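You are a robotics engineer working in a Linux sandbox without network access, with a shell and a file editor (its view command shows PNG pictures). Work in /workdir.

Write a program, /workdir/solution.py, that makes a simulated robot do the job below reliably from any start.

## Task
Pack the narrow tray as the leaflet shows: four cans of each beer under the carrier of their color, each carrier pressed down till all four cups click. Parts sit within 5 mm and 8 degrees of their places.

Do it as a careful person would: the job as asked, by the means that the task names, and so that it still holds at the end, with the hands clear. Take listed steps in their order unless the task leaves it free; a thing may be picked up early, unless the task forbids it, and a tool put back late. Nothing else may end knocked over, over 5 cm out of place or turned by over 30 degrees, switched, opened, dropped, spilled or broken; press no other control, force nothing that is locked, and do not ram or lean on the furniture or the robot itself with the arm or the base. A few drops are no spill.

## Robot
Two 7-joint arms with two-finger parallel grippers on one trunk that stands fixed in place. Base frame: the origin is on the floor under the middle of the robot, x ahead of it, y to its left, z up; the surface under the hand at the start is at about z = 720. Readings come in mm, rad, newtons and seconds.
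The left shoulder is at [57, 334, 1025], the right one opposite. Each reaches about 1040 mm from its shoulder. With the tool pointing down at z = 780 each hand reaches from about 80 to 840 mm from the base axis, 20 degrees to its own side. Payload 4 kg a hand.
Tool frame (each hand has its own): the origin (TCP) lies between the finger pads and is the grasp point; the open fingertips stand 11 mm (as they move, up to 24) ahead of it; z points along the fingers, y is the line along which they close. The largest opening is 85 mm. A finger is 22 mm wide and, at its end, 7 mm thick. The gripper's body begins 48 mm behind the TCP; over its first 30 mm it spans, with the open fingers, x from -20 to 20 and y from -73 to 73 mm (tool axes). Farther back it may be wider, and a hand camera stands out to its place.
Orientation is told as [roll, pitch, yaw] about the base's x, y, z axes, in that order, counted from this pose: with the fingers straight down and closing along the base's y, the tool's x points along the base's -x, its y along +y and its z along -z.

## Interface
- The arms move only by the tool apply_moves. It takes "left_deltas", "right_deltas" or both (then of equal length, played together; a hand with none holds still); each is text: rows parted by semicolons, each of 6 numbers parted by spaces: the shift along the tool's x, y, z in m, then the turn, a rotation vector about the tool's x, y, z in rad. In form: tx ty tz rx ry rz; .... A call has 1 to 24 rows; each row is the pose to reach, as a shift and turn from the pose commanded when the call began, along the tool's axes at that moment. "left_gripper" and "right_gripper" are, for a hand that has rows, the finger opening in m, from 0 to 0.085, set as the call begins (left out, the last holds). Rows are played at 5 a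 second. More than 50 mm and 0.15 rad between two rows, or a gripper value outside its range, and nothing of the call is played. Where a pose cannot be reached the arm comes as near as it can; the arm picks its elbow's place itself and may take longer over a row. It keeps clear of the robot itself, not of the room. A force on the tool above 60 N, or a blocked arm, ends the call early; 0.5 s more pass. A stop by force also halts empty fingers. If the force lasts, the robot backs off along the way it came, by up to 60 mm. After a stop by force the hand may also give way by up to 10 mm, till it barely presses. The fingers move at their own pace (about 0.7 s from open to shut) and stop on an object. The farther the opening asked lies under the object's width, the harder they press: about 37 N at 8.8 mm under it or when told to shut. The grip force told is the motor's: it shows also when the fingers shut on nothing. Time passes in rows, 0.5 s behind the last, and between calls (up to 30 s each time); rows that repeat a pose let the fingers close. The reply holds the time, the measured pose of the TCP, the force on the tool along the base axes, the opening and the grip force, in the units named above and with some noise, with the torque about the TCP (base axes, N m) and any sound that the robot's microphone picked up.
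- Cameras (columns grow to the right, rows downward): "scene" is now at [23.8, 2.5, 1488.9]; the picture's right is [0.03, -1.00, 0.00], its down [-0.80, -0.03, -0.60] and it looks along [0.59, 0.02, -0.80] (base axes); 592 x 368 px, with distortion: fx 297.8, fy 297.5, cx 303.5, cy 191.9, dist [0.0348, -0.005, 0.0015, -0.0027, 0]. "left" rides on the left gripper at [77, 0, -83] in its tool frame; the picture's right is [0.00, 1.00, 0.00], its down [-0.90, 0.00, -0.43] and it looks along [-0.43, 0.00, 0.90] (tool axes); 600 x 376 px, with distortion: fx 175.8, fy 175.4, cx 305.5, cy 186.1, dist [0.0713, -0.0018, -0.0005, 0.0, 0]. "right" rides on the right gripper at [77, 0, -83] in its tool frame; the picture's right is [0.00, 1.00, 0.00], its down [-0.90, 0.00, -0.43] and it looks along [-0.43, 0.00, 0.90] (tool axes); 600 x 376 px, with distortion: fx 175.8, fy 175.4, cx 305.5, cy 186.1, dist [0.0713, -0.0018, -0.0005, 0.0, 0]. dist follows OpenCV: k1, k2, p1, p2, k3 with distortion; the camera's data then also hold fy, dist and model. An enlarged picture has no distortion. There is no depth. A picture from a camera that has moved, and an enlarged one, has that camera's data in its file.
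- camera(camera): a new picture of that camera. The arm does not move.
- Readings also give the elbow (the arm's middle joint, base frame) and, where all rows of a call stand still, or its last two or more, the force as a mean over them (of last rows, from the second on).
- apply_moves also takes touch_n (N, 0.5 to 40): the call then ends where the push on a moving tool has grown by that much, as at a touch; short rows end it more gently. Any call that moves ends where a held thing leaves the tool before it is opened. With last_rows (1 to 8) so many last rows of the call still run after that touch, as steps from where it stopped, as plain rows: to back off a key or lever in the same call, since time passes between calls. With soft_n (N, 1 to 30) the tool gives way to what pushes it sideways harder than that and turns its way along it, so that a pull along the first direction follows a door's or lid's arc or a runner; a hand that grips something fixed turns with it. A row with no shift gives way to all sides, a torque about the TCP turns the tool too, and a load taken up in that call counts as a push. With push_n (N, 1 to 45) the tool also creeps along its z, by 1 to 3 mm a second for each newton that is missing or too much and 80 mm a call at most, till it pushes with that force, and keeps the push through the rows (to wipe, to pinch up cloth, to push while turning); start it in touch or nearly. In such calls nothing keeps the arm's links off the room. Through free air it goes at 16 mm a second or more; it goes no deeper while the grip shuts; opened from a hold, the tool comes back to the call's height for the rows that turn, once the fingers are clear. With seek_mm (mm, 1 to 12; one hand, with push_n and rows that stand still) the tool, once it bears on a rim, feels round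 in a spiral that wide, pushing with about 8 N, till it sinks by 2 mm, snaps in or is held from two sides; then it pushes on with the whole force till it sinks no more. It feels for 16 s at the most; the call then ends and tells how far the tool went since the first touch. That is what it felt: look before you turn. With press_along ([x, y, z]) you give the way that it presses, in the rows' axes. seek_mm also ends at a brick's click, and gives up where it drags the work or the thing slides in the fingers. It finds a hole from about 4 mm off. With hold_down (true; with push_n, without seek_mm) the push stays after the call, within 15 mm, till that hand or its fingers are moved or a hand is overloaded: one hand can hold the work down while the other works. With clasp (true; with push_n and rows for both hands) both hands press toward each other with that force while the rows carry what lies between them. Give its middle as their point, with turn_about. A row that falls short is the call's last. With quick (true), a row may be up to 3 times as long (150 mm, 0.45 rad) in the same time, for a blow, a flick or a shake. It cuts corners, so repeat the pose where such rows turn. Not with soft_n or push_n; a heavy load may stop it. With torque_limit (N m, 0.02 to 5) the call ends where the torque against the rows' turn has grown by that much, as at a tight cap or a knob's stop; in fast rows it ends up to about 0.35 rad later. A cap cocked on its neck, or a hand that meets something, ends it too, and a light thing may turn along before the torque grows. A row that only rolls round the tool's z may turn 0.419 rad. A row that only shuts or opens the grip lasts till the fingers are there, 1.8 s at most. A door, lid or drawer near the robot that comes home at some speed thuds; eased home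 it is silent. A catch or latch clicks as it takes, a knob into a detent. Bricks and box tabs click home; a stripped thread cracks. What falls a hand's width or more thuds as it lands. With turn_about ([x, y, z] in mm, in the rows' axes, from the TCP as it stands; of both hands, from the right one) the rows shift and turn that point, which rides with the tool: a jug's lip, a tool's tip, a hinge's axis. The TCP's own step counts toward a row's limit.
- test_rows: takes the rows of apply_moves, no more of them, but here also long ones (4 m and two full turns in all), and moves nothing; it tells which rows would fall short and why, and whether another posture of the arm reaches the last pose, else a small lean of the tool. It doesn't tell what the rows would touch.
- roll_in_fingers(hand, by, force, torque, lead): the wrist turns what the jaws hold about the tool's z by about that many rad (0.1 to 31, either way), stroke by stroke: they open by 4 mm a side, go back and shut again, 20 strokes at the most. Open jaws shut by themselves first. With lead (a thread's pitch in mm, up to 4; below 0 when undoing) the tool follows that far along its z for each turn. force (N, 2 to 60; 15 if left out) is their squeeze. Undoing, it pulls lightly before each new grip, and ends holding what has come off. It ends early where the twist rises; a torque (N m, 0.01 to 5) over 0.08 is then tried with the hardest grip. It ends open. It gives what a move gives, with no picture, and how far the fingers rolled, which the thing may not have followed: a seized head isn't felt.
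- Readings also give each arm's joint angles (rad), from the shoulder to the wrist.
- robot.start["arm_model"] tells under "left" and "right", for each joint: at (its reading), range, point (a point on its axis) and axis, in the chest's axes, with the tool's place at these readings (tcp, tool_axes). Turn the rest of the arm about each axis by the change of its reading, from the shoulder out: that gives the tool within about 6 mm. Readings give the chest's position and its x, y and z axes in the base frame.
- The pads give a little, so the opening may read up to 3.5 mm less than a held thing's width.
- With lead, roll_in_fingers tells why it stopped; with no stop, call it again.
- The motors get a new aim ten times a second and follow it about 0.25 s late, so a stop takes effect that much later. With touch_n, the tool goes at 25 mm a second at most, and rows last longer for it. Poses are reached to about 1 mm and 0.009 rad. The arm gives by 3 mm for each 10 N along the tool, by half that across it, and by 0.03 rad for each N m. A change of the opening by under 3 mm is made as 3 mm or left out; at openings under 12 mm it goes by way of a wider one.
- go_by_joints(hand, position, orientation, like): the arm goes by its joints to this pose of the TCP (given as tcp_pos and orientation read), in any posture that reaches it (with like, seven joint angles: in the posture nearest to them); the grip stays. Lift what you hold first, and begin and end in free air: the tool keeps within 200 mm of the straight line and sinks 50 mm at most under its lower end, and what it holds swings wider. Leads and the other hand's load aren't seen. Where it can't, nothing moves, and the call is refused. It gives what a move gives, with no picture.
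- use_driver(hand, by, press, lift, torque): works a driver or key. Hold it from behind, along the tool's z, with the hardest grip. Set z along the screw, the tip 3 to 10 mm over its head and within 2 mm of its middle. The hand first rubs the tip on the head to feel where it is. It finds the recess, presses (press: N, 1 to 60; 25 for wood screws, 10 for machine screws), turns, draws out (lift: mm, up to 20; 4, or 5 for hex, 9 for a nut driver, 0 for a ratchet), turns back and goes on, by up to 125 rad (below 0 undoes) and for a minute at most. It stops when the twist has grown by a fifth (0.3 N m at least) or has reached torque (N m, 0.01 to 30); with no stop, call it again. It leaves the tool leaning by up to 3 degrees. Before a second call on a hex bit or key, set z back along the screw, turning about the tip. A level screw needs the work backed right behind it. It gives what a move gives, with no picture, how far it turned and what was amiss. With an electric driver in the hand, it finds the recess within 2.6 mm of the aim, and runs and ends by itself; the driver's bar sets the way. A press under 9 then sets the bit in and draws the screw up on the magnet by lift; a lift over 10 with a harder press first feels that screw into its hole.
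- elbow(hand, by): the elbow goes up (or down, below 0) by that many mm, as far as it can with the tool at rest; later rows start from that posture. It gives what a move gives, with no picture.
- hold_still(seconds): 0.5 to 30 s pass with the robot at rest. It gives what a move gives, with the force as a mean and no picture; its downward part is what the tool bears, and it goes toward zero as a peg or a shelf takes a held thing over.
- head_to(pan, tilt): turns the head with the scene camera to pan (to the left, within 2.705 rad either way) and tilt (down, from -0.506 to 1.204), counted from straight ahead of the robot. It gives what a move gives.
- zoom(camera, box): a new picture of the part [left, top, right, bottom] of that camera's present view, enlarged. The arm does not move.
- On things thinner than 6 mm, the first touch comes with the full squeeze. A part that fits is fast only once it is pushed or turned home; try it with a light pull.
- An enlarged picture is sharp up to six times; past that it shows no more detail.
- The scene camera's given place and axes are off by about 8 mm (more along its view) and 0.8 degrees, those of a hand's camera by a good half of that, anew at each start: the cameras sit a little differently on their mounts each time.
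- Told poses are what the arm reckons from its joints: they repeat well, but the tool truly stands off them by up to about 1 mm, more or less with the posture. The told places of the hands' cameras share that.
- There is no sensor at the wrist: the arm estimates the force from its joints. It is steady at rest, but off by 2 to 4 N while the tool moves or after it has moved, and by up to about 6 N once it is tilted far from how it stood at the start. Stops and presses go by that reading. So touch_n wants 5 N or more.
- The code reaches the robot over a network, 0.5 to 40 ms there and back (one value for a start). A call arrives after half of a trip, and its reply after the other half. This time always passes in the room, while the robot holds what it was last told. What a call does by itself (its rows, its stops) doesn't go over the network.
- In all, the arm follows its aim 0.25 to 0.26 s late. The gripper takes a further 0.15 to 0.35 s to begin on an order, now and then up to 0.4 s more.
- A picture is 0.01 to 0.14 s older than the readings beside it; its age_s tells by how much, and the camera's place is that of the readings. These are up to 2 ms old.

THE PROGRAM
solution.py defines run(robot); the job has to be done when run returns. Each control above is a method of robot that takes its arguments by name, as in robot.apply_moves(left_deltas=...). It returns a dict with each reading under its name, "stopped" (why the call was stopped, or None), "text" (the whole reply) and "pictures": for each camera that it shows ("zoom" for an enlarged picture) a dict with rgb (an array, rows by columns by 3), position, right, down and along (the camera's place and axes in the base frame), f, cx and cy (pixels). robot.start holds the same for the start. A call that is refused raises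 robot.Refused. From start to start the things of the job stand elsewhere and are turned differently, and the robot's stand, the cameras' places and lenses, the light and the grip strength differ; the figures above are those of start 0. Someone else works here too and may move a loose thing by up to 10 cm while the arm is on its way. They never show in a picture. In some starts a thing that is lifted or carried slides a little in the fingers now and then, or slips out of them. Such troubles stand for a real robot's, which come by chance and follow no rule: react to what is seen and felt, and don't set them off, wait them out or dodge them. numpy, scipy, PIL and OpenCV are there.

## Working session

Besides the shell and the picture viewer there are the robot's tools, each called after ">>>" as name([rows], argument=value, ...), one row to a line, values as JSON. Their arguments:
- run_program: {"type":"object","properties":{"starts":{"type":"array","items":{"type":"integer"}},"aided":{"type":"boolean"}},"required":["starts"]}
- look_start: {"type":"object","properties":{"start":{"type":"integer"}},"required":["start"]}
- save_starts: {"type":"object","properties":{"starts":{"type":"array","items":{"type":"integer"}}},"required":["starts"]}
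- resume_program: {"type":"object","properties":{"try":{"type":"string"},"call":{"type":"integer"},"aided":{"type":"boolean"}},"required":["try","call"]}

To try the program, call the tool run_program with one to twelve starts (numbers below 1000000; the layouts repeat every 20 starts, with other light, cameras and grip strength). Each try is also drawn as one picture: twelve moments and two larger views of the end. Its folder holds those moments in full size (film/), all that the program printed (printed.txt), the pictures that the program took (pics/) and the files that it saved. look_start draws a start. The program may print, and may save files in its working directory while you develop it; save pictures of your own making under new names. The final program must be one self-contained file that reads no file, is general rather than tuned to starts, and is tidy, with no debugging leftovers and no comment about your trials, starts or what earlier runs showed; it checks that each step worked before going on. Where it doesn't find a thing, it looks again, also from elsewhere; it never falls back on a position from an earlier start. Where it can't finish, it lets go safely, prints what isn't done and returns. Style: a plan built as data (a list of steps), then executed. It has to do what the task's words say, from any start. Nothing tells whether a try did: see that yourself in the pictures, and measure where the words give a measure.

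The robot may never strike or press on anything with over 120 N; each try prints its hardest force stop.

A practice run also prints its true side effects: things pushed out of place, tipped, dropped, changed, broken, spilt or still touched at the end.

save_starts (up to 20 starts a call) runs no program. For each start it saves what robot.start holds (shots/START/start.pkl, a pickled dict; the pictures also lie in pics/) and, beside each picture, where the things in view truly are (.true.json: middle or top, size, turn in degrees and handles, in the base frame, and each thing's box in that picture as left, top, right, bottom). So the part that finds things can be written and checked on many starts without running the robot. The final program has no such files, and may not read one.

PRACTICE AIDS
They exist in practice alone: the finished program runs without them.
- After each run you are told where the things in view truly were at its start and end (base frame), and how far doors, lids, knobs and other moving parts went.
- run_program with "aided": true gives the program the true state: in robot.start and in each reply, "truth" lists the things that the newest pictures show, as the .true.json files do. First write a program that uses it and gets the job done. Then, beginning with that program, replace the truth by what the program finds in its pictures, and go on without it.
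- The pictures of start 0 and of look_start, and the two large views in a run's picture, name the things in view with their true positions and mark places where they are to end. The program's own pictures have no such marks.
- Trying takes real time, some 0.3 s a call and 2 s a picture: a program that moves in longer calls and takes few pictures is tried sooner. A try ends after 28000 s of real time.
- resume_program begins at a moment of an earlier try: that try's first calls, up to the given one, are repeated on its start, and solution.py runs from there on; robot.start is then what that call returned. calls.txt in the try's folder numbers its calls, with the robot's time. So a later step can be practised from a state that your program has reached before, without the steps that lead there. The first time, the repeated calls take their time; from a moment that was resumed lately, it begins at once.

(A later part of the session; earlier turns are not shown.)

```bash
cd /workdir/dev; ls -la; wc -l p*.py; cat p0_head.py p1_view.py p2_lid.py
```

```text
total 200
drwxr-xr-x 2 agent agent  4096 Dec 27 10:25 .
drwxr-xr-x 7 agent agent  4096 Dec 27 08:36 ..
-rw-r--r-- 1 agent agent   945 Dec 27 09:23 base.py
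-rw-r--r-- 1 agent agent   453 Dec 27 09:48 dbg.py
-rw-r--r-- 1 agent agent   840 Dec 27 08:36 e1.py
-rw-r--r-- 1 agent agent  1781 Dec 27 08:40 e2.py
-rw-r--r-- 1 agent agent   674 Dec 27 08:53 e3.py
-rw-r--r-- 1 agent agent  1673 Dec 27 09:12 e4.py
-rw-r--r-- 1 agent agent   814 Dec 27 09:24 e6.py
-rw-r--r-- 1 agent agent   704 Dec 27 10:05 e7.py
-rw-r--r-- 1 agent agent   747 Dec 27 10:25 e8.py
-rw-r--r-- 1 agent agent  2022 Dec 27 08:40 lib0.py
-rw-r--r-- 1 agent agent   798 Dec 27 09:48 m1.py
-rw-r--r-- 1 agent agent   379 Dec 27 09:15 mount0.pkl
-rw-r--r-- 1 agent agent   293 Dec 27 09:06 mount0_old.pkl
-rw-r--r-- 1 agent agent  1680 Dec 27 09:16 p0_head.py
-rw-r--r-- 1 agent agent  9011 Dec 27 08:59 p1_view.py
-rw-r--r-- 1 agent agent  3993 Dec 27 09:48 p2_lid.py
-rw-r--r-- 1 agent agent  3518 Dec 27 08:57 p3_tray.py
-rw-r--r-- 1 agent agent  3672 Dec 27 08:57 p4_carrier.py
-rw-r--r-- 1 agent agent  9586 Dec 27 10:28 p5_hand.py
-rw-r--r-- 1 agent agent 11133 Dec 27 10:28 p6_cell.py
-rw-r--r-- 1 agent agent 11390 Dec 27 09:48 p7_cans.py
-rw-r--r-- 1 agent agent   630 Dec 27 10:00 res.py
-rw-r--r-- 1 agent agent   530 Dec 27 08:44 t1.py
-rw-r--r-- 1 agent agent  1999 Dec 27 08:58 t10.py
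-rw-r--r-- 1 agent agent   558 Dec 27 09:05 t11.py
-rw-r--r-- 1 agent agent  1355 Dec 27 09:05 t12.py
-rw-r--r-- 1 agent agent   609 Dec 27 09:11 t13.py
-rw-r--r-- 1 agent agent  1689 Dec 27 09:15 t14.py
-rw-r--r-- 1 agent agent   385 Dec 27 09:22 t15.py
-rw-r--r-- 1 agent agent  1525 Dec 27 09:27 t16.py
-rw-r--r-- 1 agent agent  1245 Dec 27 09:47 t17.py
-rw-r--r-- 1 agent agent   832 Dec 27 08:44 t2.py
-rw-r--r-- 1 agent agent  1579 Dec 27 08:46 t3.py
-rw-r--r-- 1 agent agent  1266 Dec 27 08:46 t4.py
-rw-r--r-- 1 agent agent  1018 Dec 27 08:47 t5.py
-rw-r--r-- 1 agent agent  1449 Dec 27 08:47 t6.py
-rw-r--r-- 1 agent agent   562 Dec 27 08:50 t7.py
-rw-r--r-- 1 agent agent   701 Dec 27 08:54 t8.py
-rw-r--r-- 1 agent agent  1294 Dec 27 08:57 t9.py
-rw-r--r-- 1 agent agent  1351 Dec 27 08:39 v0.py
   59 p0_head.py
  183 p1_view.py
   81 p2_lid.py
   63 p3_tray.py
   69 p4_carrier.py
  209 p5_hand.py
  210 p6_cell.py
  247 p7_cans.py
 1121 total
"""Pack a mixed case: twelve cans into the tray as the leaflet shows, then a carrier on each four.

Lengths are in mm and angles in rad, in the robot's base frame unless told otherwise.
"""
import math
from dataclasses import dataclass, field

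import cv2
import numpy as np
from scipy import ndimage
from scipy.optimize import least_squares
from scipy.spatial.transform import Rotation

CAN_RADIUS, CAN_HEIGHT = 33.0, 156.5
RIM_RADIUS, PANEL_RADIUS, PANEL_DEPTH = 25.65, 23.15, 4.1
TRAY_INSIDE = np.array([68.5, 203.0])      # half sizes, across and along
TRAY_WALLS = np.array([3.0, 5.5])
TRAY_HEIGHT, TRAY_FLOOR, PITCH = 59.2, 3.0, 66.6
CUP_RADIUS, SKIRT_RADIUS, SKIRT_DEPTH = 29.7, 30.3, 10.0
RING_BORE, RING_RADIUS, RING_HEIGHT = 13.1, 17.3, 13.3
RACK_CUP_HEIGHT = 31.0
CORNERS = np.array([[1, 1], [-1, 1], [-1, -1], [1, -1]]) * PITCH / 2
UP = np.array([0.0, 0.0, 1.0])


def unit(angle):
    return np.stack([np.cos(angle), np.sin(angle)], -1)


def lifted(xy, z):
    xy = np.asarray(xy, float)
    return np.concatenate([xy[..., :2], np.broadcast_to(z, xy.shape[:-1])[..., None]], -1)


def norm(v):
    return np.linalg.norm(v, axis=-1)


def turned(xy, angle):
    c, s = math.cos(angle), math.sin(angle)
    return np.asarray(xy, float) @ np.array([[c, s], [-s, c]])


def wrapped(angle, period=2 * math.pi):
    return (angle + period / 2) % period - period / 2


@dataclass
class Frame:
    """The place and turn of a thing that lies level."""
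    centre: np.ndarray
    yaw: float

    def to_base(self, xy):
        return self.centre[:2] + turned(xy, self.yaw)

    def to_own(self, xy):
        return turned(np.asarray(xy)[..., :2] - self.centre[:2], -self.yaw)


# ---------------------------------------------------------------- pictures

class View:
    """A picture with its camera; `mount` is the camera's shift and turn from its told place."""

    def __init__(self, picture, mount=np.zeros(6)):
        self.rgb = np.asarray(picture["rgb"], np.float32)
        self.size = np.array(self.rgb.shape[1::-1])
        self.told_place = np.array(picture["position"], float)
        self.told_axes = Rotation.from_matrix(
            np.array([picture["right"], picture["down"], picture["along"]], float).T).as_matrix()
        self.focal = np.array([picture["f"], picture.get("fy", picture["f"])], float)
        self.centre = np.array([picture["cx"], picture["cy"]], float)
        self.dist = np.array(picture.get("dist", np.zeros(5)), float)
        self.gripper = None
        self.remount(mount)

    def remount(self, mount):
        self.place = self.told_place + self.told_axes @ mount[:3]
        self.axes = self.told_axes @ Rotation.from_rotvec(mount[3:]).as_matrix()

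    def project(self, points):
        local = (np.asarray(points, float) - self.place) @ self.axes
        depth = np.maximum(local[..., 2], 1e-3)
        x, y = np.clip(local[..., 0] / depth, -3, 3), np.clip(local[..., 1] / depth, -3, 3)
        k1, k2, p1, p2, k3 = self.dist
        r = x * x + y * y
        gain = 1 + r * (k1 + r * (k2 + r * k3))
        bent = np.stack([x * gain + 2 * p1 * x * y + p2 * (r + 2 * x * x),
                         y * gain + p1 * (r + 2 * y * y) + 2 * p2 * x * y], -1)
        return np.where(r[..., None] < 6, bent * self.focal + self.centre, -1e4)

    def shows(self, points, border=2):
        pixels = self.project(points)
        return np.all((pixels >= border) & (pixels <= self.size - 1 - border), -1)

    def sees(self, points, lids=()):
        """Which points are in the picture, hidden neither by the cans under these lids nor by the
        camera's own gripper."""
        clear, rays = self.shows(points, 4), self.place - points
        for lid in lids:
            ends = np.clip((lid[2] - np.array([[CAN_HEIGHT], [0]]) - points[:, 2]) / rays[:, 2], 0, 1)
            along = ((lid - points)[:, :2] * rays[:, :2]).sum(1) / np.maximum(norm(rays[:, :2]) ** 2, 1e-6)
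            nearest = points + np.clip(along, *ends)[:, None] * rays
            clear &= (norm((nearest - lid)[:, :2]) > CAN_RADIUS + 1.5) | (points[:, 2] > lid[2] - 10)
        if self.gripper:
            place, axes, boxes = self.gripper
            starts, rays = (points - place) @ axes, rays @ axes + 1e-9
            for box in boxes:
                cuts = (box[:, None] + np.array([-3, 3])[:, None, None] - starts) / rays
                clear &= np.maximum(cuts.min(0).max(1), 0) > np.minimum(cuts.max(0).min(1), 1)
        return clear

    def colours(self, points):
        pixels = self.project(points).astype(np.float32)
        grid = pixels.reshape(-1, pixels.shape[-2], 2)
        found = cv2.remap(self.rgb, grid, None, cv2.INTER_CUBIC, borderMode=cv2.BORDER_REPLICATE)
        return np.clip(found, 0, 255).reshape(pixels.shape[:-1] + (3,))

    def grain(self, point):
        """The mm that one pixel covers at this point."""
        return ((point - self.place) @ self.axes[:, 2]) / self.focal[0]

    def at_height(self, point, z):
        """The point at height z that lies on the same line of sight."""
        return self.place + (point - self.place) * (z - self.place[2]) / (point[..., 2:] - self.place[2])


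def level_grid(low, high, step, z):
    xs, ys = np.arange(low[0], high[0], step), np.arange(low[1], high[1], step)
    return lifted(np.stack(np.meshgrid(xs, ys, indexing="ij"), -1), z)


def peaks(score, spacing, least, most):
    found = np.argwhere((score == ndimage.maximum_filter(score, spacing)) & (score > least))
    return sorted(map(tuple, found), key=lambda at: -score[at])[:most]


def crest(profiles):
    """For each row the place of its highest value, to a fraction of a sample, and that value."""
    rows = np.arange(len(profiles))
    at = np.clip(profiles.argmax(1), 1, profiles.shape[1] - 2)
    left, mid, right = profiles[rows, at - 1], profiles[rows, at], profiles[rows, at + 1]
    bend = np.minimum(left - 2 * mid + right, -1e-9)
    return at + np.clip(0.5 * (left - right) / bend, -1, 1), mid


def robust_solve(design, values, weights, scale):
    """Weighted least squares that drops outliers; gives the solution and the residuals."""
    trust = weights
    for width in (3.0, 2.0, 1.5, 1.0, 1.0, 1.0):
        root = np.sqrt(trust)
        solution = np.linalg.lstsq(design * root[:, None], values * root, rcond=None)[0]
        residuals = values - design @ solution
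        trust = weights / (1 + (residuals / (width * scale)) ** 2) ** 2
    return solution, residuals


def circle_votes(image, valid, step, radii):
    """How well the edges round each pixel line up with circles of these radii (1 at best)."""
    smooth = cv2.GaussianBlur(np.log(image + 12), (0, 0), 0.8)
    down, across = cv2.Sobel(smooth, cv2.CV_32F, 0, 1), cv2.Sobel(smooth, cv2.CV_32F, 1, 0)
    power = (down ** 2 + across ** 2).sum(-1) + 0.15
    stretch = (down ** 2 - across ** 2).sum(-1) / power * valid
    shear = (2 * down * across).sum(-1) / power * valid
    reach = int(radii[1] / step) + 1
    i, j = np.mgrid[-reach:reach + 1, -reach:reach + 1]
    ring = (np.hypot(i, j) * step >= radii[0]) & (np.hypot(i, j) * step <= radii[1])
    ring, twice = ring / ring.sum(), 2 * np.arctan2(j, i)
    return (cv2.filter2D(stretch, -1, ring * np.cos(twice), borderType=cv2.BORDER_CONSTANT)
            + cv2.filter2D(shear, -1, ring * np.sin(twice), borderType=cv2.BORDER_CONSTANT))


def warmth(rgb):
    return math.log((rgb[0] + 4) / (rgb[2] + 4))


def colour_name(rgb):
    return "orange" if warmth(rgb) > 0.7 else "blue" if warmth(rgb) < -0.3 else "white"


def trial_grid(*axes):
    """All combinations of the (reach, step) ranges, one row each."""
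    ranges = [np.arange(-int(reach / step), int(reach / step) + 1) * step for reach, step in axes]
    return np.stack(np.meshgrid(*ranges), -1).reshape(-1, len(axes))


@dataclass
class Edges:
    """Points on a model's level edges. Along `normals` it gets brighter (sign 1), darker (-1) or
    just changes (0); `design` tells how far each point moves that way with each parameter."""
    points: np.ndarray
    normals: np.ndarray
    signs: np.ndarray
    design: np.ndarray
    visible: np.ndarray


def match_edges(view, edges, trials, blur, contrast):
    """The change of parameters that lays the edges on the picture's, and which of them are there."""
    points, normals, signs, design = (part[edges.visible] for part in
                                      (edges.points, edges.normals, edges.signs, edges.design))
    found = np.zeros(len(edges.points), bool)
    if len(points) < 20:
        return np.zeros(design.shape[1]), found
    expected, step = trials @ design.T, blur / 3
    count = int((np.abs(expected).max() + 5 * blur) / step)
    offsets = np.arange(-count, count + 1) * step
    samples = points[:, None] + lifted(normals, 0.0)[:, None] * offsets[None, :, None]
    colours = view.colours(samples)
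    slope = ndimage.gaussian_filter1d(colours, 3, axis=1, order=1) * 3
    response = np.where(signs[:, None] == 0, np.sqrt((slope ** 2).mean(-1)), slope.mean(-1) * signs[:, None])
    level = ndimage.gaussian_filter1d(colours.mean(-1), 6, axis=1) + 12
    inside = view.shows(samples, 4)
    strongest = ndimage.maximum_filter1d(np.abs(response), 15, axis=1) + 1e-6
    vote = np.tanh(strongest / level / (2 * contrast)) * response / strongest * inside
    rows = np.arange(len(points))
    columns = np.rint(expected / step).astype(int) + count
    change = trials[vote[rows, columns].sum(1).argmax()]
    for _ in range(2):
        middle = np.clip(np.rint(design @ change / step).astype(int) + count, 5, 2 * count - 5)
        at, strength = crest(response[rows[:, None], middle[:, None] + np.arange(-5, 6)])
        weights = np.clip(strength / level[rows, middle] / (2 * contrast), 0, 1)
        weights *= inside[rows, middle] & (np.abs(at - 5) < 4.5)
        misses = (middle + at - 5 - count) * step - design @ change
        more, residuals = robust_solve(np.r_[design, 0.3 * np.eye(len(change))], np.r_[misses, 0 * change],
                                       np.r_[weights, np.ones(len(change))], 0.8 * blur)
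        change = change + more
    found[edges.visible] = (np.abs(residuals[:len(points)]) < 0.8 * blur) & (weights > 0.5)
    return change, found


def joined(parts):
    return Edges(*(np.concatenate([getattr(part, name) for part in parts])
                   for name in ("points", "normals", "signs", "design", "visible")))


def rigid_design(points, normals, centre, arm):
    """Edge motion for a shift in x, a shift in y and a turn that moves a point at `arm` by 1 mm."""
    levers = (points - centre)[:, :2] / arm
    return np.c_[normals, levers[:, 0] * normals[:, 1] - levers[:, 1] * normals[:, 0]]


# ---------------------------------------------------------------- cans

@dataclass
class Lid:
    centre: np.ndarray
    scale: float
    share: float
    colour: str


def lid_edges(view, centre, scale=1.0, spread=0.0):
    """The two circles that bound the dark band between a lid's rim and its sunken panel, and the
    band's apparent width; the parameters are x, y, the radius and a widening of the band."""
    ways = np.tile(unit(np.linspace(0, 2 * math.pi, 60, endpoint=False)), (2, 1))
    signs = np.repeat([1.0, -1.0], 60)
    radii = np.where(signs > 0, RIM_RADIUS, PANEL_RADIUS)
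    points = lifted(centre[:2] + ways * (radii * scale + signs * spread)[:, None],
                    centre[2] - PANEL_DEPTH * scale * (signs < 0))
    away = (centre[:2] - view.place[:2]) / max(view.place[2] - centre[2], 1.0)
    band = RIM_RADIUS - PANEL_RADIUS + PANEL_DEPTH * ways @ away
    plain = band > max(0.6, 0.9 * view.grain(centre))
    return Edges(points, ways, signs, np.c_[ways, radii / RIM_RADIUS, signs], plain), band


def fit_lid(view, guess, search=4.0):
    """The lid near `guess`, or None. It is taken to lie at the guess's height; its `scale` is over
    1 if it is nearer than that."""
    centre, scale, spread = np.array(guess, float), 1.0, 0.0
    blur, step = max(0.45, 0.9 * view.grain(centre)), max(0.7, search / 12)
    for trials in (trial_grid((search, step), (search, step), (2.1, 0.7), (0, 1)), np.zeros((1, 4))):
        edges, band = lid_edges(view, centre, scale, spread)
        wanted = edges.visible
        edges.visible = wanted & view.shows(edges.points, 4)
        change, found = match_edges(view, edges, trials, blur, 0.03)
        centre[:2] += change[:2]
        scale, spread = scale + change[2] / RIM_RADIUS, spread + change[3]
    ways, share = edges.normals, found.sum() / max(wanted.sum(), 1)
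    if share < 0.6 or abs(scale - 1) > 0.12 or abs(spread) > 1.5 * blur:
        return None
    wide = wanted & (band >= np.median(band))
    panel = np.median(view.colours(lifted(centre[:2] + ways[wide] * 18.5 * scale, centre[2] - PANEL_DEPTH)), 0)
    groove = np.median(view.colours(lifted(centre[:2] + ways[wide] * 24.3 * scale, centre[2] - 2)))
    if abs(warmth(panel)) > 0.45 or groove > 0.8 * panel.mean():
        return None
    facing = ways[band <= np.percentile(band, 35)]
    shoulder = view.colours(lifted(centre[:2] + facing * 30.5 * scale, centre[2] - 12))
    return Lid(centre, scale, share, colour_name(np.median(shoulder, 0)))


def find_lids(view, low, high, z):
    """All lids of standing cans that the view shows within a box of the table."""
    step = 1.5
    grid = level_grid(low, high, step, z)
    valid = view.shows(grid).astype(np.float32)
    votes = circle_votes(view.colours(grid), valid, step, (22.0, 28.0))
    lids = []
    for at in peaks(votes * valid, 15, 0.22, 40):
        lid = fit_lid(view, grid[at], 6.0)
        if lid and all(norm(lid.centre - other.centre) > 40 for other in lids):
            lids.append(lid)
    return lids



def lid_drop(view, centre, most=26.0):
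    """How far straight below `centre` a close view shows a lid; None if it shows none there."""
    across, fits = unit(math.atan2(*(centre - view.place)[1::-1]) + math.pi / 2), []
    for drop in np.arange(0.0, most, 4.0):
        for trials in (trial_grid((2.5, 0.25), (0.5, 0.25), (0, 1)), np.zeros((1, 3))):
            edges = lid_edges(view, centre - drop * UP)[0]
            rays = view.place - edges.points
            edges.design = np.c_[(rays[:, :2] * edges.normals).sum(1) / rays[:, 2], edges.normals @ across, edges.signs]
            edges.signs = np.maximum(edges.signs, 0)
            edges.visible &= view.shows(edges.points, 4)
            change, found = match_edges(view, edges, trials, 0.5, 0.02)
            drop += change[0]
        fits.append((found.sum() / max(edges.visible.sum(), 40), drop))
    share, drop = max(fits)
    debug("lid_drop", share, drop)
    return drop if share > 0.45 else None
```

```bash
cd /workdir/dev; cat p3_tray.py p4_carrier.py
```

```text
# ---------------------------------------------------------------- tray

def tray_edges(view, tray):
    """The inner and outer edges of the tray's rim, which is brighter than the wall seen below it."""
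    parts = []
    for axis in (0, 1):
        runs = np.arange(6 - TRAY_INSIDE[1 - axis], TRAY_INSIDE[1 - axis] - 5, (5.0, 2.5)[axis])
        for side in (1, -1):
            for outward in (1, -1):
                own = np.zeros((len(runs), 2))
                own[:, axis] = side * (TRAY_INSIDE[axis] + TRAY_WALLS[axis] * (outward > 0))
                own[:, 1 - axis] = runs
                points = lifted(tray.to_base(own), tray.centre[2])
                normals = np.tile(turned(np.eye(2)[axis] * side * outward, tray.yaw), (len(runs), 1))
                slope = ((view.place - points)[:, :2] * normals).sum(1) / (view.place[2] - tray.centre[2])
                design = rigid_design(points, normals, tray.centre, 200.0)
                parts.append(Edges(points, normals, -1.0 * (slope > 0.06), design, np.ones(len(runs), bool)))
    return joined(parts)


def fit_tray(view, guess, lids, packed=(), search=4.0):
    """Fits the tray's rim, together with the `packed` lids (given in the tray's own axes), where
    the cans under `lids` don't hide it. Gives the tray and the share of its edges that is there."""
    tray, share = guess, 0.0
    blur = max(0.6, 0.9 * view.grain(guess.centre))
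    step = max(0.8, search / 8)
    for trials in (trial_grid(*[(search, step)] * 3), trial_grid(*[(1.0, 0.5)] * 3)):
        parts = [tray_edges(view, tray)]
        for own in packed:
            lid = lifted(tray.to_base(own), tray.centre[2] - TRAY_HEIGHT + TRAY_FLOOR + CAN_HEIGHT)
            parts.append(lid_edges(view, lid)[0])
            parts[-1].design = rigid_design(parts[-1].points, parts[-1].normals, tray.centre, 200.0)
        edges = joined(parts)
        edges.visible &= view.sees(edges.points, lids)
        change, found = match_edges(view, edges, trials, blur, 0.015)
        tray = Frame(tray.centre + [*change[:2], 0], tray.yaw + change[2] / 200)
        sure = edges.visible & (edges.signs != 0)
        share = found[sure].sum() / max(sure.sum(), 30)
    return tray, share


def find_tray(view, low, high, z, lids):
    """Searches a box of the table for the tray's rim; None if it isn't there."""
    step = 2.0
    grid = level_grid(np.array(low) - (110, 230), np.array(high) + (110, 230), step, z)
    valid = view.sees(grid.reshape(-1, 3), lids).reshape(grid.shape[:2])
    light = cv2.GaussianBlur(np.log(view.colours(grid).mean(-1) + 12), (0, 0), 0.8)
    slopes = [np.tanh(slope / 0.05) * valid for slope in np.gradient(light)]
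    middle, guesses = lifted((np.array(low) + high) / 2, z), []
    for yaw in np.radians(np.arange(-30, 30.1, 1.0)):
        edges = tray_edges(view, Frame(middle, yaw))
        cells = np.rint((edges.points - middle)[:, :2] / step).astype(int) + (90, 120)
        score = 0
        for axis, slope in enumerate(slopes):
            kernel = np.zeros((181, 241), np.float32)
            np.add.at(kernel, tuple(cells.T), edges.signs * edges.normals[:, axis])
            score = score + cv2.filter2D(slope, -1, kernel, borderType=cv2.BORDER_CONSTANT)
        guesses += [(score[at], Frame(grid[at], yaw)) for at in peaks(score, 9, 0, 2)]
    guesses.sort(key=lambda guess: -guess[0])
    tray, share = max((fit_tray(view, guess, lids, search=6.0) for _, guess in guesses[:5]), key=lambda fit: fit[1])
    return tray if share > 0.55 else None


# ---------------------------------------------------------------- carriers

@dataclass
class Carrier(Frame):
    """`centre` lies level with the cups' tops."""
    scale: float = 1.0
    share: float = 0.0
    colour: str = ""


def carrier_edges(view, carrier):
    """The outline of the four cups and the bore of the grip ring; the parameters are those of
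    rigid_design and a growth of the whole."""
    ways, scale, parts = unit(np.linspace(0, 2 * math.pi, 72, endpoint=False)), carrier.scale, []
    height = view.place[2] - carrier.centre[2]
    for corner in turned(CORNERS, carrier.yaw):
        normals = ways[ways @ corner / norm(corner) > -0.35]
        rims = carrier.centre[:2] + scale * (corner + normals * CUP_RADIUS)
        slope = ((view.place[:2] - rims) * normals).sum(1) / height
        skirt = SKIRT_RADIUS + SKIRT_DEPTH * slope > CUP_RADIUS
        points = lifted(rims + scale * normals * (SKIRT_RADIUS - CUP_RADIUS) * skirt[:, None],
                        carrier.centre[2] - scale * SKIRT_DEPTH * skirt)
        parts.append((points, normals, np.zeros(len(points))))
    bore = lifted(carrier.centre[:2] + scale * RING_BORE * ways, carrier.centre[2] + scale * RING_HEIGHT)
    parts.append((bore, ways, np.ones(len(ways))))
    points, normals, signs = (np.concatenate(part) for part in zip(*parts))
    growth = ((points - carrier.centre)[:, :2] * normals).sum(1) / 70
    design = np.c_[rigid_design(points, normals, carrier.centre, 50.0), growth]
    return Edges(points, normals, signs, design, np.ones(len(points), bool))


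def fit_carrier(view, guess, lids=(), search=4.0):
    """The carrier near `guess`, taken to lie at the guess's height, or None."""
    carrier = Carrier(np.array(guess.centre, float), guess.yaw)
    blur, step = max(0.6, 0.9 * view.grain(carrier.centre)), max(1.0, search / 6)
    for trials in (trial_grid(*[(search, step)] * 3, (3, 1.5)), trial_grid(*[(1, 0.5)] * 4), np.zeros((1, 4))):
        edges = carrier_edges(view, carrier)
        edges.visible = view.sees(edges.points, lids)
        change, found = match_edges(view, edges, trials, blur, 0.015)
        carrier = Carrier(carrier.centre + [*change[:2], 0], carrier.yaw + change[2] / 50,
                          carrier.scale + change[3] / 70, found.sum() / max(edges.visible.sum(), 80))
    if carrier.share < 0.5 or abs(carrier.scale - 1) > 0.2:
        return None
    tops = lifted(carrier.to_base(carrier.scale * np.concatenate([CORNERS * k for k in (0.8, 1.0, 1.3)])),
                  carrier.centre[2])
    carrier.colour = colour_name(np.median(view.colours(tops), 0))
    return carrier


def find_carriers(view, low, high, z, lids):
    """All carriers that the view shows within a box of the table, with their cups near height z."""
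    step = 1.5
    grid = level_grid(low, high, step, z)
    valid = view.sees(grid.reshape(-1, 3), lids).reshape(grid.shape[:2]).astype(np.float32)
    votes = circle_votes(view.colours(grid), valid, step, (27.0, 32.0))
    votes = ndimage.maximum_filter(votes, 3)
    yaws = np.radians(np.arange(-45, 45, 3))
    scores = np.array([np.mean([ndimage.shift(votes, -corner / step, order=0) for corner in turned(CORNERS, yaw)], 0)
                       for yaw in yaws])
    carriers = []
    for at in peaks(scores.max(0), 21, 0.15, 8):
        carrier = fit_carrier(view, Frame(grid[at], yaws[scores[:, at[0], at[1]].argmax()]), lids, 6.0)
        if carrier:
            carriers.append(carrier)
    carriers.sort(key=lambda carrier: -carrier.share)
    return [carrier for i, carrier in enumerate(carriers)
            if all(norm(carrier.centre - other.centre) > 110 for other in carriers[:i])]
```

```bash
cd /workdir/dev; cat p5_hand.py p6_cell.py
```

```text
# ---------------------------------------------------------------- hands

TOOL_DOWN = np.diag([-1.0, 1.0, -1.0])


class Setback(Exception):
    """A step didn't go as planned; it is tried again from a fresh look."""


@dataclass
class Pose:
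    """A pose of the TCP; `tilt` leans the hand toward its camera, about the closing line."""
    place: np.ndarray
    yaw: float
    tilt: float = 0.0

    @property
    def axes(self):
        return Rotation.from_euler("yz", [-self.tilt, self.yaw]).as_matrix() @ TOOL_DOWN

    def shifted(self, x=0.0, y=0.0, z=0.0):
        return Pose(self.place + [x, y, z], self.yaw, self.tilt)

    def at(self, z):
        return Pose(lifted(self.place, z), self.yaw, self.tilt)


def fingertip(opening):
    """How far the fingertips stand ahead of the TCP."""
    return math.sqrt(57.15 ** 2 - (opening / 2 - 5.9) ** 2) - 33.0


def gripper_boxes(opening):
    """Pads, their backs, knuckles and links as (low corner, high corner) in the tool's axes."""
    tip, half = fingertip(opening), opening / 2
    finger = np.array([[[-11, half, tip - 38], [11, half + 7.5, tip]],
                       [[-8, half + 7, tip - 38], [8, half + 14.5, tip - 6]],
                       [[-19.5, half + 1, tip - 50], [19.5, half + 16, tip - 37]],
                       [[-14, half + 14, tip - 100], [14, half + 34, tip - 43]],
                       [[-19.5, 0, -85], [19.5, half + 8, min(-48, tip - 50)]]])
    return np.concatenate([finger, np.sort(finger * [1, -1, 1], 1)])


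def gripper_outline(opening):
    """Points on the lower edges of the gripper and its camera."""
    boxes = np.r_[gripper_boxes(opening), [[[67, -16, -115], [98, 16, -83]]]]
    shares = np.stack(np.meshgrid([0, 0.5, 1], [0, 0.5, 1], [0.5, 1]), -1).reshape(-1, 3)
    return (boxes[:, :1] + shares * (boxes[:, 1:] - boxes[:, :1])).reshape(-1, 3)


def room(points, lids):
    """The least gap between the points and the standing cans under these lids."""
    if not len(lids):
        return 100.0
    offsets = points[:, None] - np.asarray(lids)[None]
    radii = np.interp(offsets[..., 2], [-14, -4], [CAN_RADIUS, 27.5])
    return np.maximum(norm(offsets[..., :2]) - radii, offsets[..., 2]).min()


def zoom_box(view, points, least=100):
    """The part of the view that holds the points, as a box for an enlarged picture."""
    pixels = view.project(np.reshape(points, (-1, 3)))
    pixels = np.clip(pixels[pixels[:, 0] > -9e3] if (pixels[:, 0] > -9e3).any() else pixels, 0, view.size)
    shape = view.size / view.size[0]
    half = min(max(least, *(np.ptp(pixels, axis=0) / shape)), view.size[0]) * shape / 2
    middle = np.clip((pixels.min(0) + pixels.max(0)) / 2, half, view.size - half)
    return [int(value) for value in (*(middle - half), *(middle + half))]


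def around(points, reach):
    return np.reshape(points, (-1, 1, 3)) + lifted(unit(np.arange(8) * math.pi / 4) * reach, 0.0)


class Hand:
    def __init__(self, robot, name):
        self.robot, self.name, self.side = robot, name, 1 if name == "left" else -1
        self.reply, self.load = robot.start, None
        self.aim = self.measured_pose()
        joints = robot.start["arm_model"][name]
        shoulder, elbow, wrist = np.array(joints["point"])[[1, 3, 5]]
        self.shoulder = shoulder + robot.start["chest position"]
        self.span, self.length = norm(elbow - shoulder) + norm(wrist - elbow), norm(joints["tcp"] - wrist)
        self.mount = np.zeros(6)
        self.lens = View(robot.start["pictures"][name])
        place, axes = self.measured()
        self.lens_on_tool = (self.lens.place - place) @ axes, axes.T @ self.lens.axes

    def reading(self, what):
        return np.array(self.reply[f"{self.name}_{what}"], float)

    def measured(self):
        return self.reading("tcp_pos"), Rotation.from_euler("xyz", self.reading("orientation")).as_matrix() @ TOOL_DOWN

    def measured_pose(self):
        _, pitch, yaw = self.reading("orientation")
        return Pose(self.reading("tcp_pos"), wrapped(yaw - self.side * 1.4) + self.side * 1.4, -pitch)

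    def to_base(self, point):
        place, axes = self.measured()
        return place + axes @ point

    def to_tool(self, point):
        place, axes = self.measured()
        return (point - place) @ axes

    def heading(self, place):
        return math.atan2(*(place - self.shoulder)[1::-1])

    def slack(self, pose):
        """How far, in mm, a pose lies within the arm's easy range."""
        stretch = norm(pose.place - self.length * pose.axes[:, 2] - self.shoulder)
        turn = self.side * (pose.yaw - self.heading(pose.place))
        return min(self.span - 12 - stretch, stretch - 262, 200 * (turn + 0.45), 200 * (2.7 - turn))

    def rows(self, poses, step, turn):
        start, rows = self.aim, []
        for a, b in zip([start, *poses], poses):
            count = max(1, math.ceil(max(norm(b.place - a.place) / step,
                                         math.hypot(b.yaw - a.yaw, b.tilt - a.tilt) / turn)))
            rows += [Pose(a.place + (b.place - a.place) * k, a.yaw + (b.yaw - a.yaw) * k,
                          a.tilt + (b.tilt - a.tilt) * k) for k in np.arange(1, count + 1) / count]
        return rows

    def deltas(self, rows):
        axes = self.aim.axes
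        steps = [np.r_[(row.place - self.aim.place) @ axes / 1000, Rotation.from_matrix(axes.T @ row.axes).as_rotvec()]
                 for row in rows]
        return {f"{self.name}_deltas": "; ".join(" ".join(f"{value:.6f}" for value in step) for step in steps)}

    def reaches(self, *poses):
        return "fall short" not in self.robot.test_rows(**self.deltas(self.rows(poses, 500, 1.2)))["text"]

    def play(self, rows, opening=None, **options):
        """Plays the rows; gives the reason if they were stopped."""
        if opening is not None:
            options[f"{self.name}_gripper"] = opening / 1000
        start = self.aim
        self.reply = self.robot.apply_moves(**self.deltas(rows), **options)
        stopped, here = self.reply["stopped"], self.measured_pose()
        debug_reply(self.reply)
        self.aim = rows[-1]
        if stopped and "lies on the row's line" in stopped:
            way = (rows[-1].place - start.place) / max(norm(rows[-1].place - start.place), 1e-6)
            self.aim = Pose(start.place + way * ((here.place - start.place) @ way), self.aim.yaw, self.aim.tilt)
        elif "push_n" in options:
            self.aim = self.aim.at(here.place[2])
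        if norm(self.aim.place - here.place) > 4 or math.hypot(self.aim.yaw - here.yaw, self.aim.tilt - here.tilt) > 0.03:
            self.aim = here
        return stopped

    def move(self, *poses, opening=None, step=40.0):
        """Moves through free air."""
        for way in (poses, poses[-1:]):
            rows = self.rows(way, step, 0.13) + [poses[-1]]
            for first in range(0, len(rows), 24):
                stopped = self.play(rows[first:first + 24], opening)
                if stopped:
                    raise Setback(f"the {self.name} hand was stopped: {stopped}")
            if self.aim is poses[-1]:
                return
            debug("short", self.reading("tcp_pos") - poses[-1].place, self.aim.yaw - poses[-1].yaw, self.aim.tilt - poses[-1].tilt, self.reading("orientation"), self.reading("joint angles"))
        raise Setback(f"the {self.name} hand fell short of its aim")

    def swing_to(self, pose, joints):
        """Goes to a pose by the joints, in the posture nearest to the given one."""
        self.reply = self.robot.go_by_joints(hand=self.name, position=pose.place.tolist(),
                                             orientation=[0.0, -pose.tilt, pose.yaw], like=joints)
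        self.aim = pose
        if self.reply["stopped"] or norm(self.reading("tcp_pos") - pose.place) > 5:
            self.aim = self.measured_pose()
            raise Setback(f"the {self.name} arm didn't get to its rest")

    def feel(self, pose, force, step=10.0):
        """Moves slowly toward a pose; tells whether something was touched on the way."""
        rows = self.rows([pose], step, 0.1)
        for first in range(0, len(rows), 24):
            stopped = self.play(rows[first:first + 24], touch_n=force)
            if stopped and "as much as was asked" not in stopped:
                raise Setback(f"the {self.name} hand was stopped: {stopped}")
            if stopped:
                return True
        return False

    def grip(self, opening):
        self.play([self.aim] * 5, opening)
        return float(self.reading("grip_width"))

    def centre(self, point, xy, within=0.35):
        """Brings a point that rides with the tool over a place on the table."""
        for _ in range(3):
            miss = xy[:2] - self.to_base(point)[:2]
            if norm(miss) < within:
                break
            self.move(self.aim.shifted(*miss), step=10.0)

    def look(self, points=None):
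        """A picture from the hand's camera, enlarged to the points if there are any."""
        place, axes = self.measured()
        if points is None:
            picture = self.robot.camera(camera=self.name)["pictures"][self.name]
        else:
            self.lens.told_place, self.lens.told_axes = place + axes @ self.lens_on_tool[0], axes @ self.lens_on_tool[1]
            self.lens.remount(self.mount)
            picture = self.robot.zoom(camera=self.name, box=zoom_box(self.lens, points))["pictures"]["zoom"]
        view = View(picture, self.mount)
        view.gripper = place, axes, gripper_boxes(float(self.reading("grip_width")))
        return view


# ---------------------------------------------------------------- the workplace

NOMINAL_TABLE = 720.0
TABLE_LOW, TABLE_HIGH = np.array([170.0, -700.0]), np.array([920.0, 700.0])
EASY_JOINTS = [-1.3, 0.48, -1.4, 1.5, 0.47, 1.58, 2.65]


def slot_place(column, row):
    """A can's place in the tray's own axes; columns count from the left, rows from the back."""
    return np.array([0.5 - row, 2.5 - column]) * PITCH


def adjust_cameras(sightings, mounts, z):
    """Finds the cameras' mounts and the lids' height for which all sightings of a lid agree."""
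    places, owners = [], []
    for _, _, lid in sightings:
        gaps = [norm(lid.centre[:2] - place) for place in places]
        if min(gaps, default=1e9) > 40:
            places.append(lid.centre[:2])
        owners.append(int(np.argmin([norm(lid.centre[:2] - place) for place in places])))
    names = list(mounts)
    cameras = np.array([names.index(name) for name, _, _ in sightings])
    told_places = np.array([view.told_place for _, view, _ in sightings])
    told_axes = np.array([view.told_axes for _, view, _ in sightings])
    rays = np.array([(lid.centre - view.place) @ view.axes for _, view, lid in sightings])
    leeway = np.r_[np.tile([8.0] * 3 + [0.015] * 3, 3), 10.0] / 0.3
    expected = np.r_[np.zeros(18), NOMINAL_TABLE + CAN_HEIGHT]

    def misses(values):
        own = values[:18].reshape(3, 6)[cameras]
        origins = told_places + np.einsum("nij,nj->ni", told_axes, own[:, :3])
        ways = np.einsum("nij,nj->ni", told_axes, Rotation.from_rotvec(own[:, 3:]).apply(rays))
        hits = origins + ways * ((values[18] - origins[:, 2]) / ways[:, 2])[:, None]
        return np.r_[(hits[:, :2] - values[19:].reshape(-1, 2)[owners]).ravel(), (values[:19] - expected) / leeway]

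    values = np.r_[np.concatenate([mounts[name] for name in names]), z, np.ravel(places)]
    for loss, scale in (("soft_l1", 1.0), ("cauchy", 0.5)):
        values = least_squares(misses, values, loss=loss, f_scale=scale, x_scale="jac").x
    errors = norm(misses(values)[:-19].reshape(-1, 2))
    agreeing = {name: int((errors[cameras == i] < 1.0).sum()) for i, name in enumerate(names)}
    debug("adjust", len(errors), agreeing, "median", np.median(errors), "max", errors.max(), "z", values[18], values[:18].reshape(3, 6) * ([1] * 3 + [57.3] * 3))
    return dict(zip(names, values[:18].reshape(3, 6))), values[18], agreeing


class Workplace:
    """The hands, the head camera and what was last seen of the cans and the tray."""

    def __init__(self, robot):
        self.robot = robot
        self.hands = [Hand(robot, "left"), Hand(robot, "right")]
        self.table, self.head_mount, self.head = NOMINAL_TABLE, np.zeros(6), None
        self.cans, self.tray, self.stands = [], None, []

    @property
    def lid_level(self):
        return self.table + CAN_HEIGHT

    def lids(self, without=None):
        return [can.centre for can in self.cans if can is not without]

    def in_tray(self, point):
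        return self.tray is not None and bool(np.all(np.abs(self.tray.to_own(point)) < TRAY_INSIDE))

    def packed(self, without=None):
        """The places of the cans in the tray, in the tray's own axes."""
        return [self.tray.to_own(lid) for lid in self.lids(without) if self.in_tray(lid)]

    def can_at(self, own):
        near = [can for can in self.cans if norm(self.tray.to_own(can.centre) - own) < CAN_RADIUS]
        return near[0] if near else None

    def free_stands(self, can):
        """Places where cans have stood and where there is room for this one now."""
        return [stand for stand in self.stands if norm(stand - can.centre) > 60
                and all(norm(stand - lid) > 90 for lid in self.lids(without=can))
                and np.any(np.abs(self.tray.to_own(stand)) > TRAY_INSIDE + CAN_RADIUS + 15)]

    def rest_pose(self, hand):
        return Pose(np.array([400.0, hand.side * 500.0, self.table + 380]), hand.side * 0.2)

    def park(self, hand):
        """Brings an arm out of the head camera's way, in a posture with room to turn the wrist."""
        rest = self.rest_pose(hand)
        if norm(hand.aim.place - rest.place) > 5:
            if hand.aim.place[2] < self.lid_level + 55:
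                hand.move(hand.aim.at(self.lid_level + 70), step=25.0)
            if hand.reaches(rest):
                hand.move(rest, step=48.0)
            elif hand.aim.place[2] < self.lid_level + 130:
                hand.move(hand.aim.at(self.lid_level + 140))
        if norm(hand.aim.place - rest.place) > 5 or np.abs(hand.reading("joint angles") - EASY_JOINTS).max() > 0.8:
            debug("swing", hand.name, hand.aim.place, hand.reading("joint angles"))
            hand.swing_to(rest, EASY_JOINTS)

    def make_ready(self):
        for hand in self.hands:
            hand.move(hand.aim.at(self.rest_pose(hand).place[2]), opening=WIDE_OPEN)
            self.park(hand)
        self.robot.head_to(pan=0.0, tilt=0.96)
        self.head = View(self.robot.camera(camera="scene")["pictures"]["scene"])

    def overlook(self, points):
        """An enlarged picture of these points from the head camera."""
        self.head.remount(self.head_mount)
        return View(self.robot.zoom(camera="scene", box=zoom_box(self.head, points))["pictures"]["zoom"], self.head_mount)

    def sweep(self, z):
        """Enlarged pictures that cover the whole table, each with its box."""
        size = (TABLE_HIGH - TABLE_LOW) / (2, 3)
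        for cell in np.ndindex(2, 3):
            low, high = TABLE_LOW + size * cell - 35, TABLE_LOW + size * cell + size + 35
            yield self.overlook(level_grid(low, high + 1, 20.0, z)), low, high

    def note_lids(self, found, view, low, high):
        """Adds the view's lids to those found; a lid in the tray stands higher by the tray's floor."""
        for lid in find_lids(view, low, high, self.lid_level):
            if self.in_tray(lid.centre):
                lid.centre = view.at_height(lid.centre, self.lid_level + TRAY_FLOOR)
            if all(norm(lid.centre - other.centre) > 40 for other in found):
                found.append(lid)

    def calibration_poses(self, hand, middle):
        offset, lens_axes = hand.lens_on_tool
        for turn, tilt, distance in ((-0.45, 0, 240), (0.2, 0.45, 260), (0.8, 0, 300), (1.4, -0.4, 240),
                                     (1.6, 0.4, 260), (2.0, 0, 220), (2.55, 0, 280)):
            pose = Pose(middle, hand.heading(middle) + hand.side * turn, tilt)
            pose.place = middle - pose.axes @ (offset + distance * lens_axes[:, 2])
            if hand.slack(pose) > 0:
                yield pose

    def calibrate(self):
        """Looks at the standing cans from many sides to learn how each camera truly sits."""
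        for view, low, high in self.sweep(self.lid_level):
            self.note_lids(self.cans, view, low, high)
        views = []
        for hand in self.hands:
            own = np.array([lid for lid in self.lids() if hand.side * (lid[1] - np.mean(self.lids(), 0)[1]) > 0])
            if len(own) < 3:
                raise Setback(f"too few cans are seen on the {hand.name}")
            middle = own.mean(0)
            nearest = own[np.argsort(norm(own - middle))[:5]]
            views.append(("scene", self.overlook(around(own, 50))))
            for pose in self.calibration_poses(hand, middle):
                if hand.reaches(pose):
                    hand.move(pose)
                    debug('cal pose', pose.place, pose.yaw, pose.tilt, hand.reading('joint angles'))
                    views.append((hand.name, hand.look(around(nearest, 40))))
            self.park(hand)
        mounts, z = {name: np.zeros(6) for name in ("left", "right", "scene")}, self.lid_level
        low, high = np.min(self.lids(), 0)[:2] - 70, np.max(self.lids(), 0)[:2] + 70
        for _ in range(2):
            sightings = [(name, view, lid) for name, view in views for lid in find_lids(view, low, high, z)
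                         if lid.share > 0.85]
            mounts, z, agreeing = adjust_cameras(sightings, mounts, z)
            for name, view in views:
                view.remount(mounts[name])
        if min(agreeing.values()) < 7:
            raise Setback("the cameras' views of the cans don't agree")
        self.table, self.head_mount = z - CAN_HEIGHT, mounts["scene"]
        for hand in self.hands:
            hand.mount = mounts[hand.name]

    def tray_outline(self):
        corners = self.tray.to_base(np.sign(CORNERS) * (TRAY_INSIDE + 20))
        return np.r_[lifted(corners, self.tray.centre[2] - 15), lifted(corners, self.lid_level + 10)]

    def search_tray(self):
        rim, low, high = self.table + TRAY_HEIGHT, np.array([340.0, -260.0]), np.array([760.0, 260.0])
        view = self.overlook(level_grid(low - (80, 200), high + (80, 200), 20.0, rim))
        self.tray = find_tray(view, low, high, rim, self.lids())
        if not self.tray:
            raise Setback("the tray isn't seen")

    def survey_tray(self):
        """With the hands out of the way, finds the tray and the cans in it anew."""
        for hand in self.hands:
            self.park(hand)
        outside = [can for can in self.cans if not self.in_tray(can.centre)]
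        for attempt in range(2):
            if attempt or not self.tray:
                self.search_tray()
            outline, found = self.tray_outline(), []
            view = self.overlook(outline)
            self.note_lids(found, view, outline.min(0)[:2] - 30, outline.max(0)[:2] + 30)
            tray, share = fit_tray(view, self.tray, [can.centre for can in found + outside], search=8.0)
            debug("survey tray", tray.centre, math.degrees(tray.yaw), share)
            if share > 0.55:
                self.tray = tray
                self.cans = [can for can in found if self.in_tray(can.centre)] + outside
                debug("  packed", " ".join("%s%s" % (c.colour[0], (lambda o: o - (np.floor(o / PITCH) + 0.5) * PITCH)(self.tray.to_own(c.centre)).round(1)) for c in sorted(self.cans, key=lambda c: -c.centre[1]) if self.in_tray(c.centre)))
                return
        raise Setback("the tray isn't seen")

    def survey(self):
        """Finds the tray and all standing cans anew."""
        self.survey_tray()
        found = [can for can in self.cans if self.in_tray(can.centre)]
        for side in (1, -1):
            loose = [lid for lid in self.lids() if not self.in_tray(lid) and side * self.tray.to_own(lid)[1] > 0]
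            if loose:
                points = around(loose, 60).reshape(-1, 3)
                self.note_lids(found, self.overlook(points), points.min(0)[:2], points.max(0)[:2])
        if len(found) < 12:
            for view, low, high in self.sweep(self.lid_level):
                self.note_lids(found, view, low, high)
        self.cans = found
        self.stands += [lid for lid in self.lids() if not self.in_tray(lid)
                        and all(norm(lid - stand) > 20 for stand in self.stands)]
        debug("survey cans", len(found), " ".join("%s%s" % (c.colour[0], c.centre[:2].round()) for c in found if not self.in_tray(c.centre)))
```

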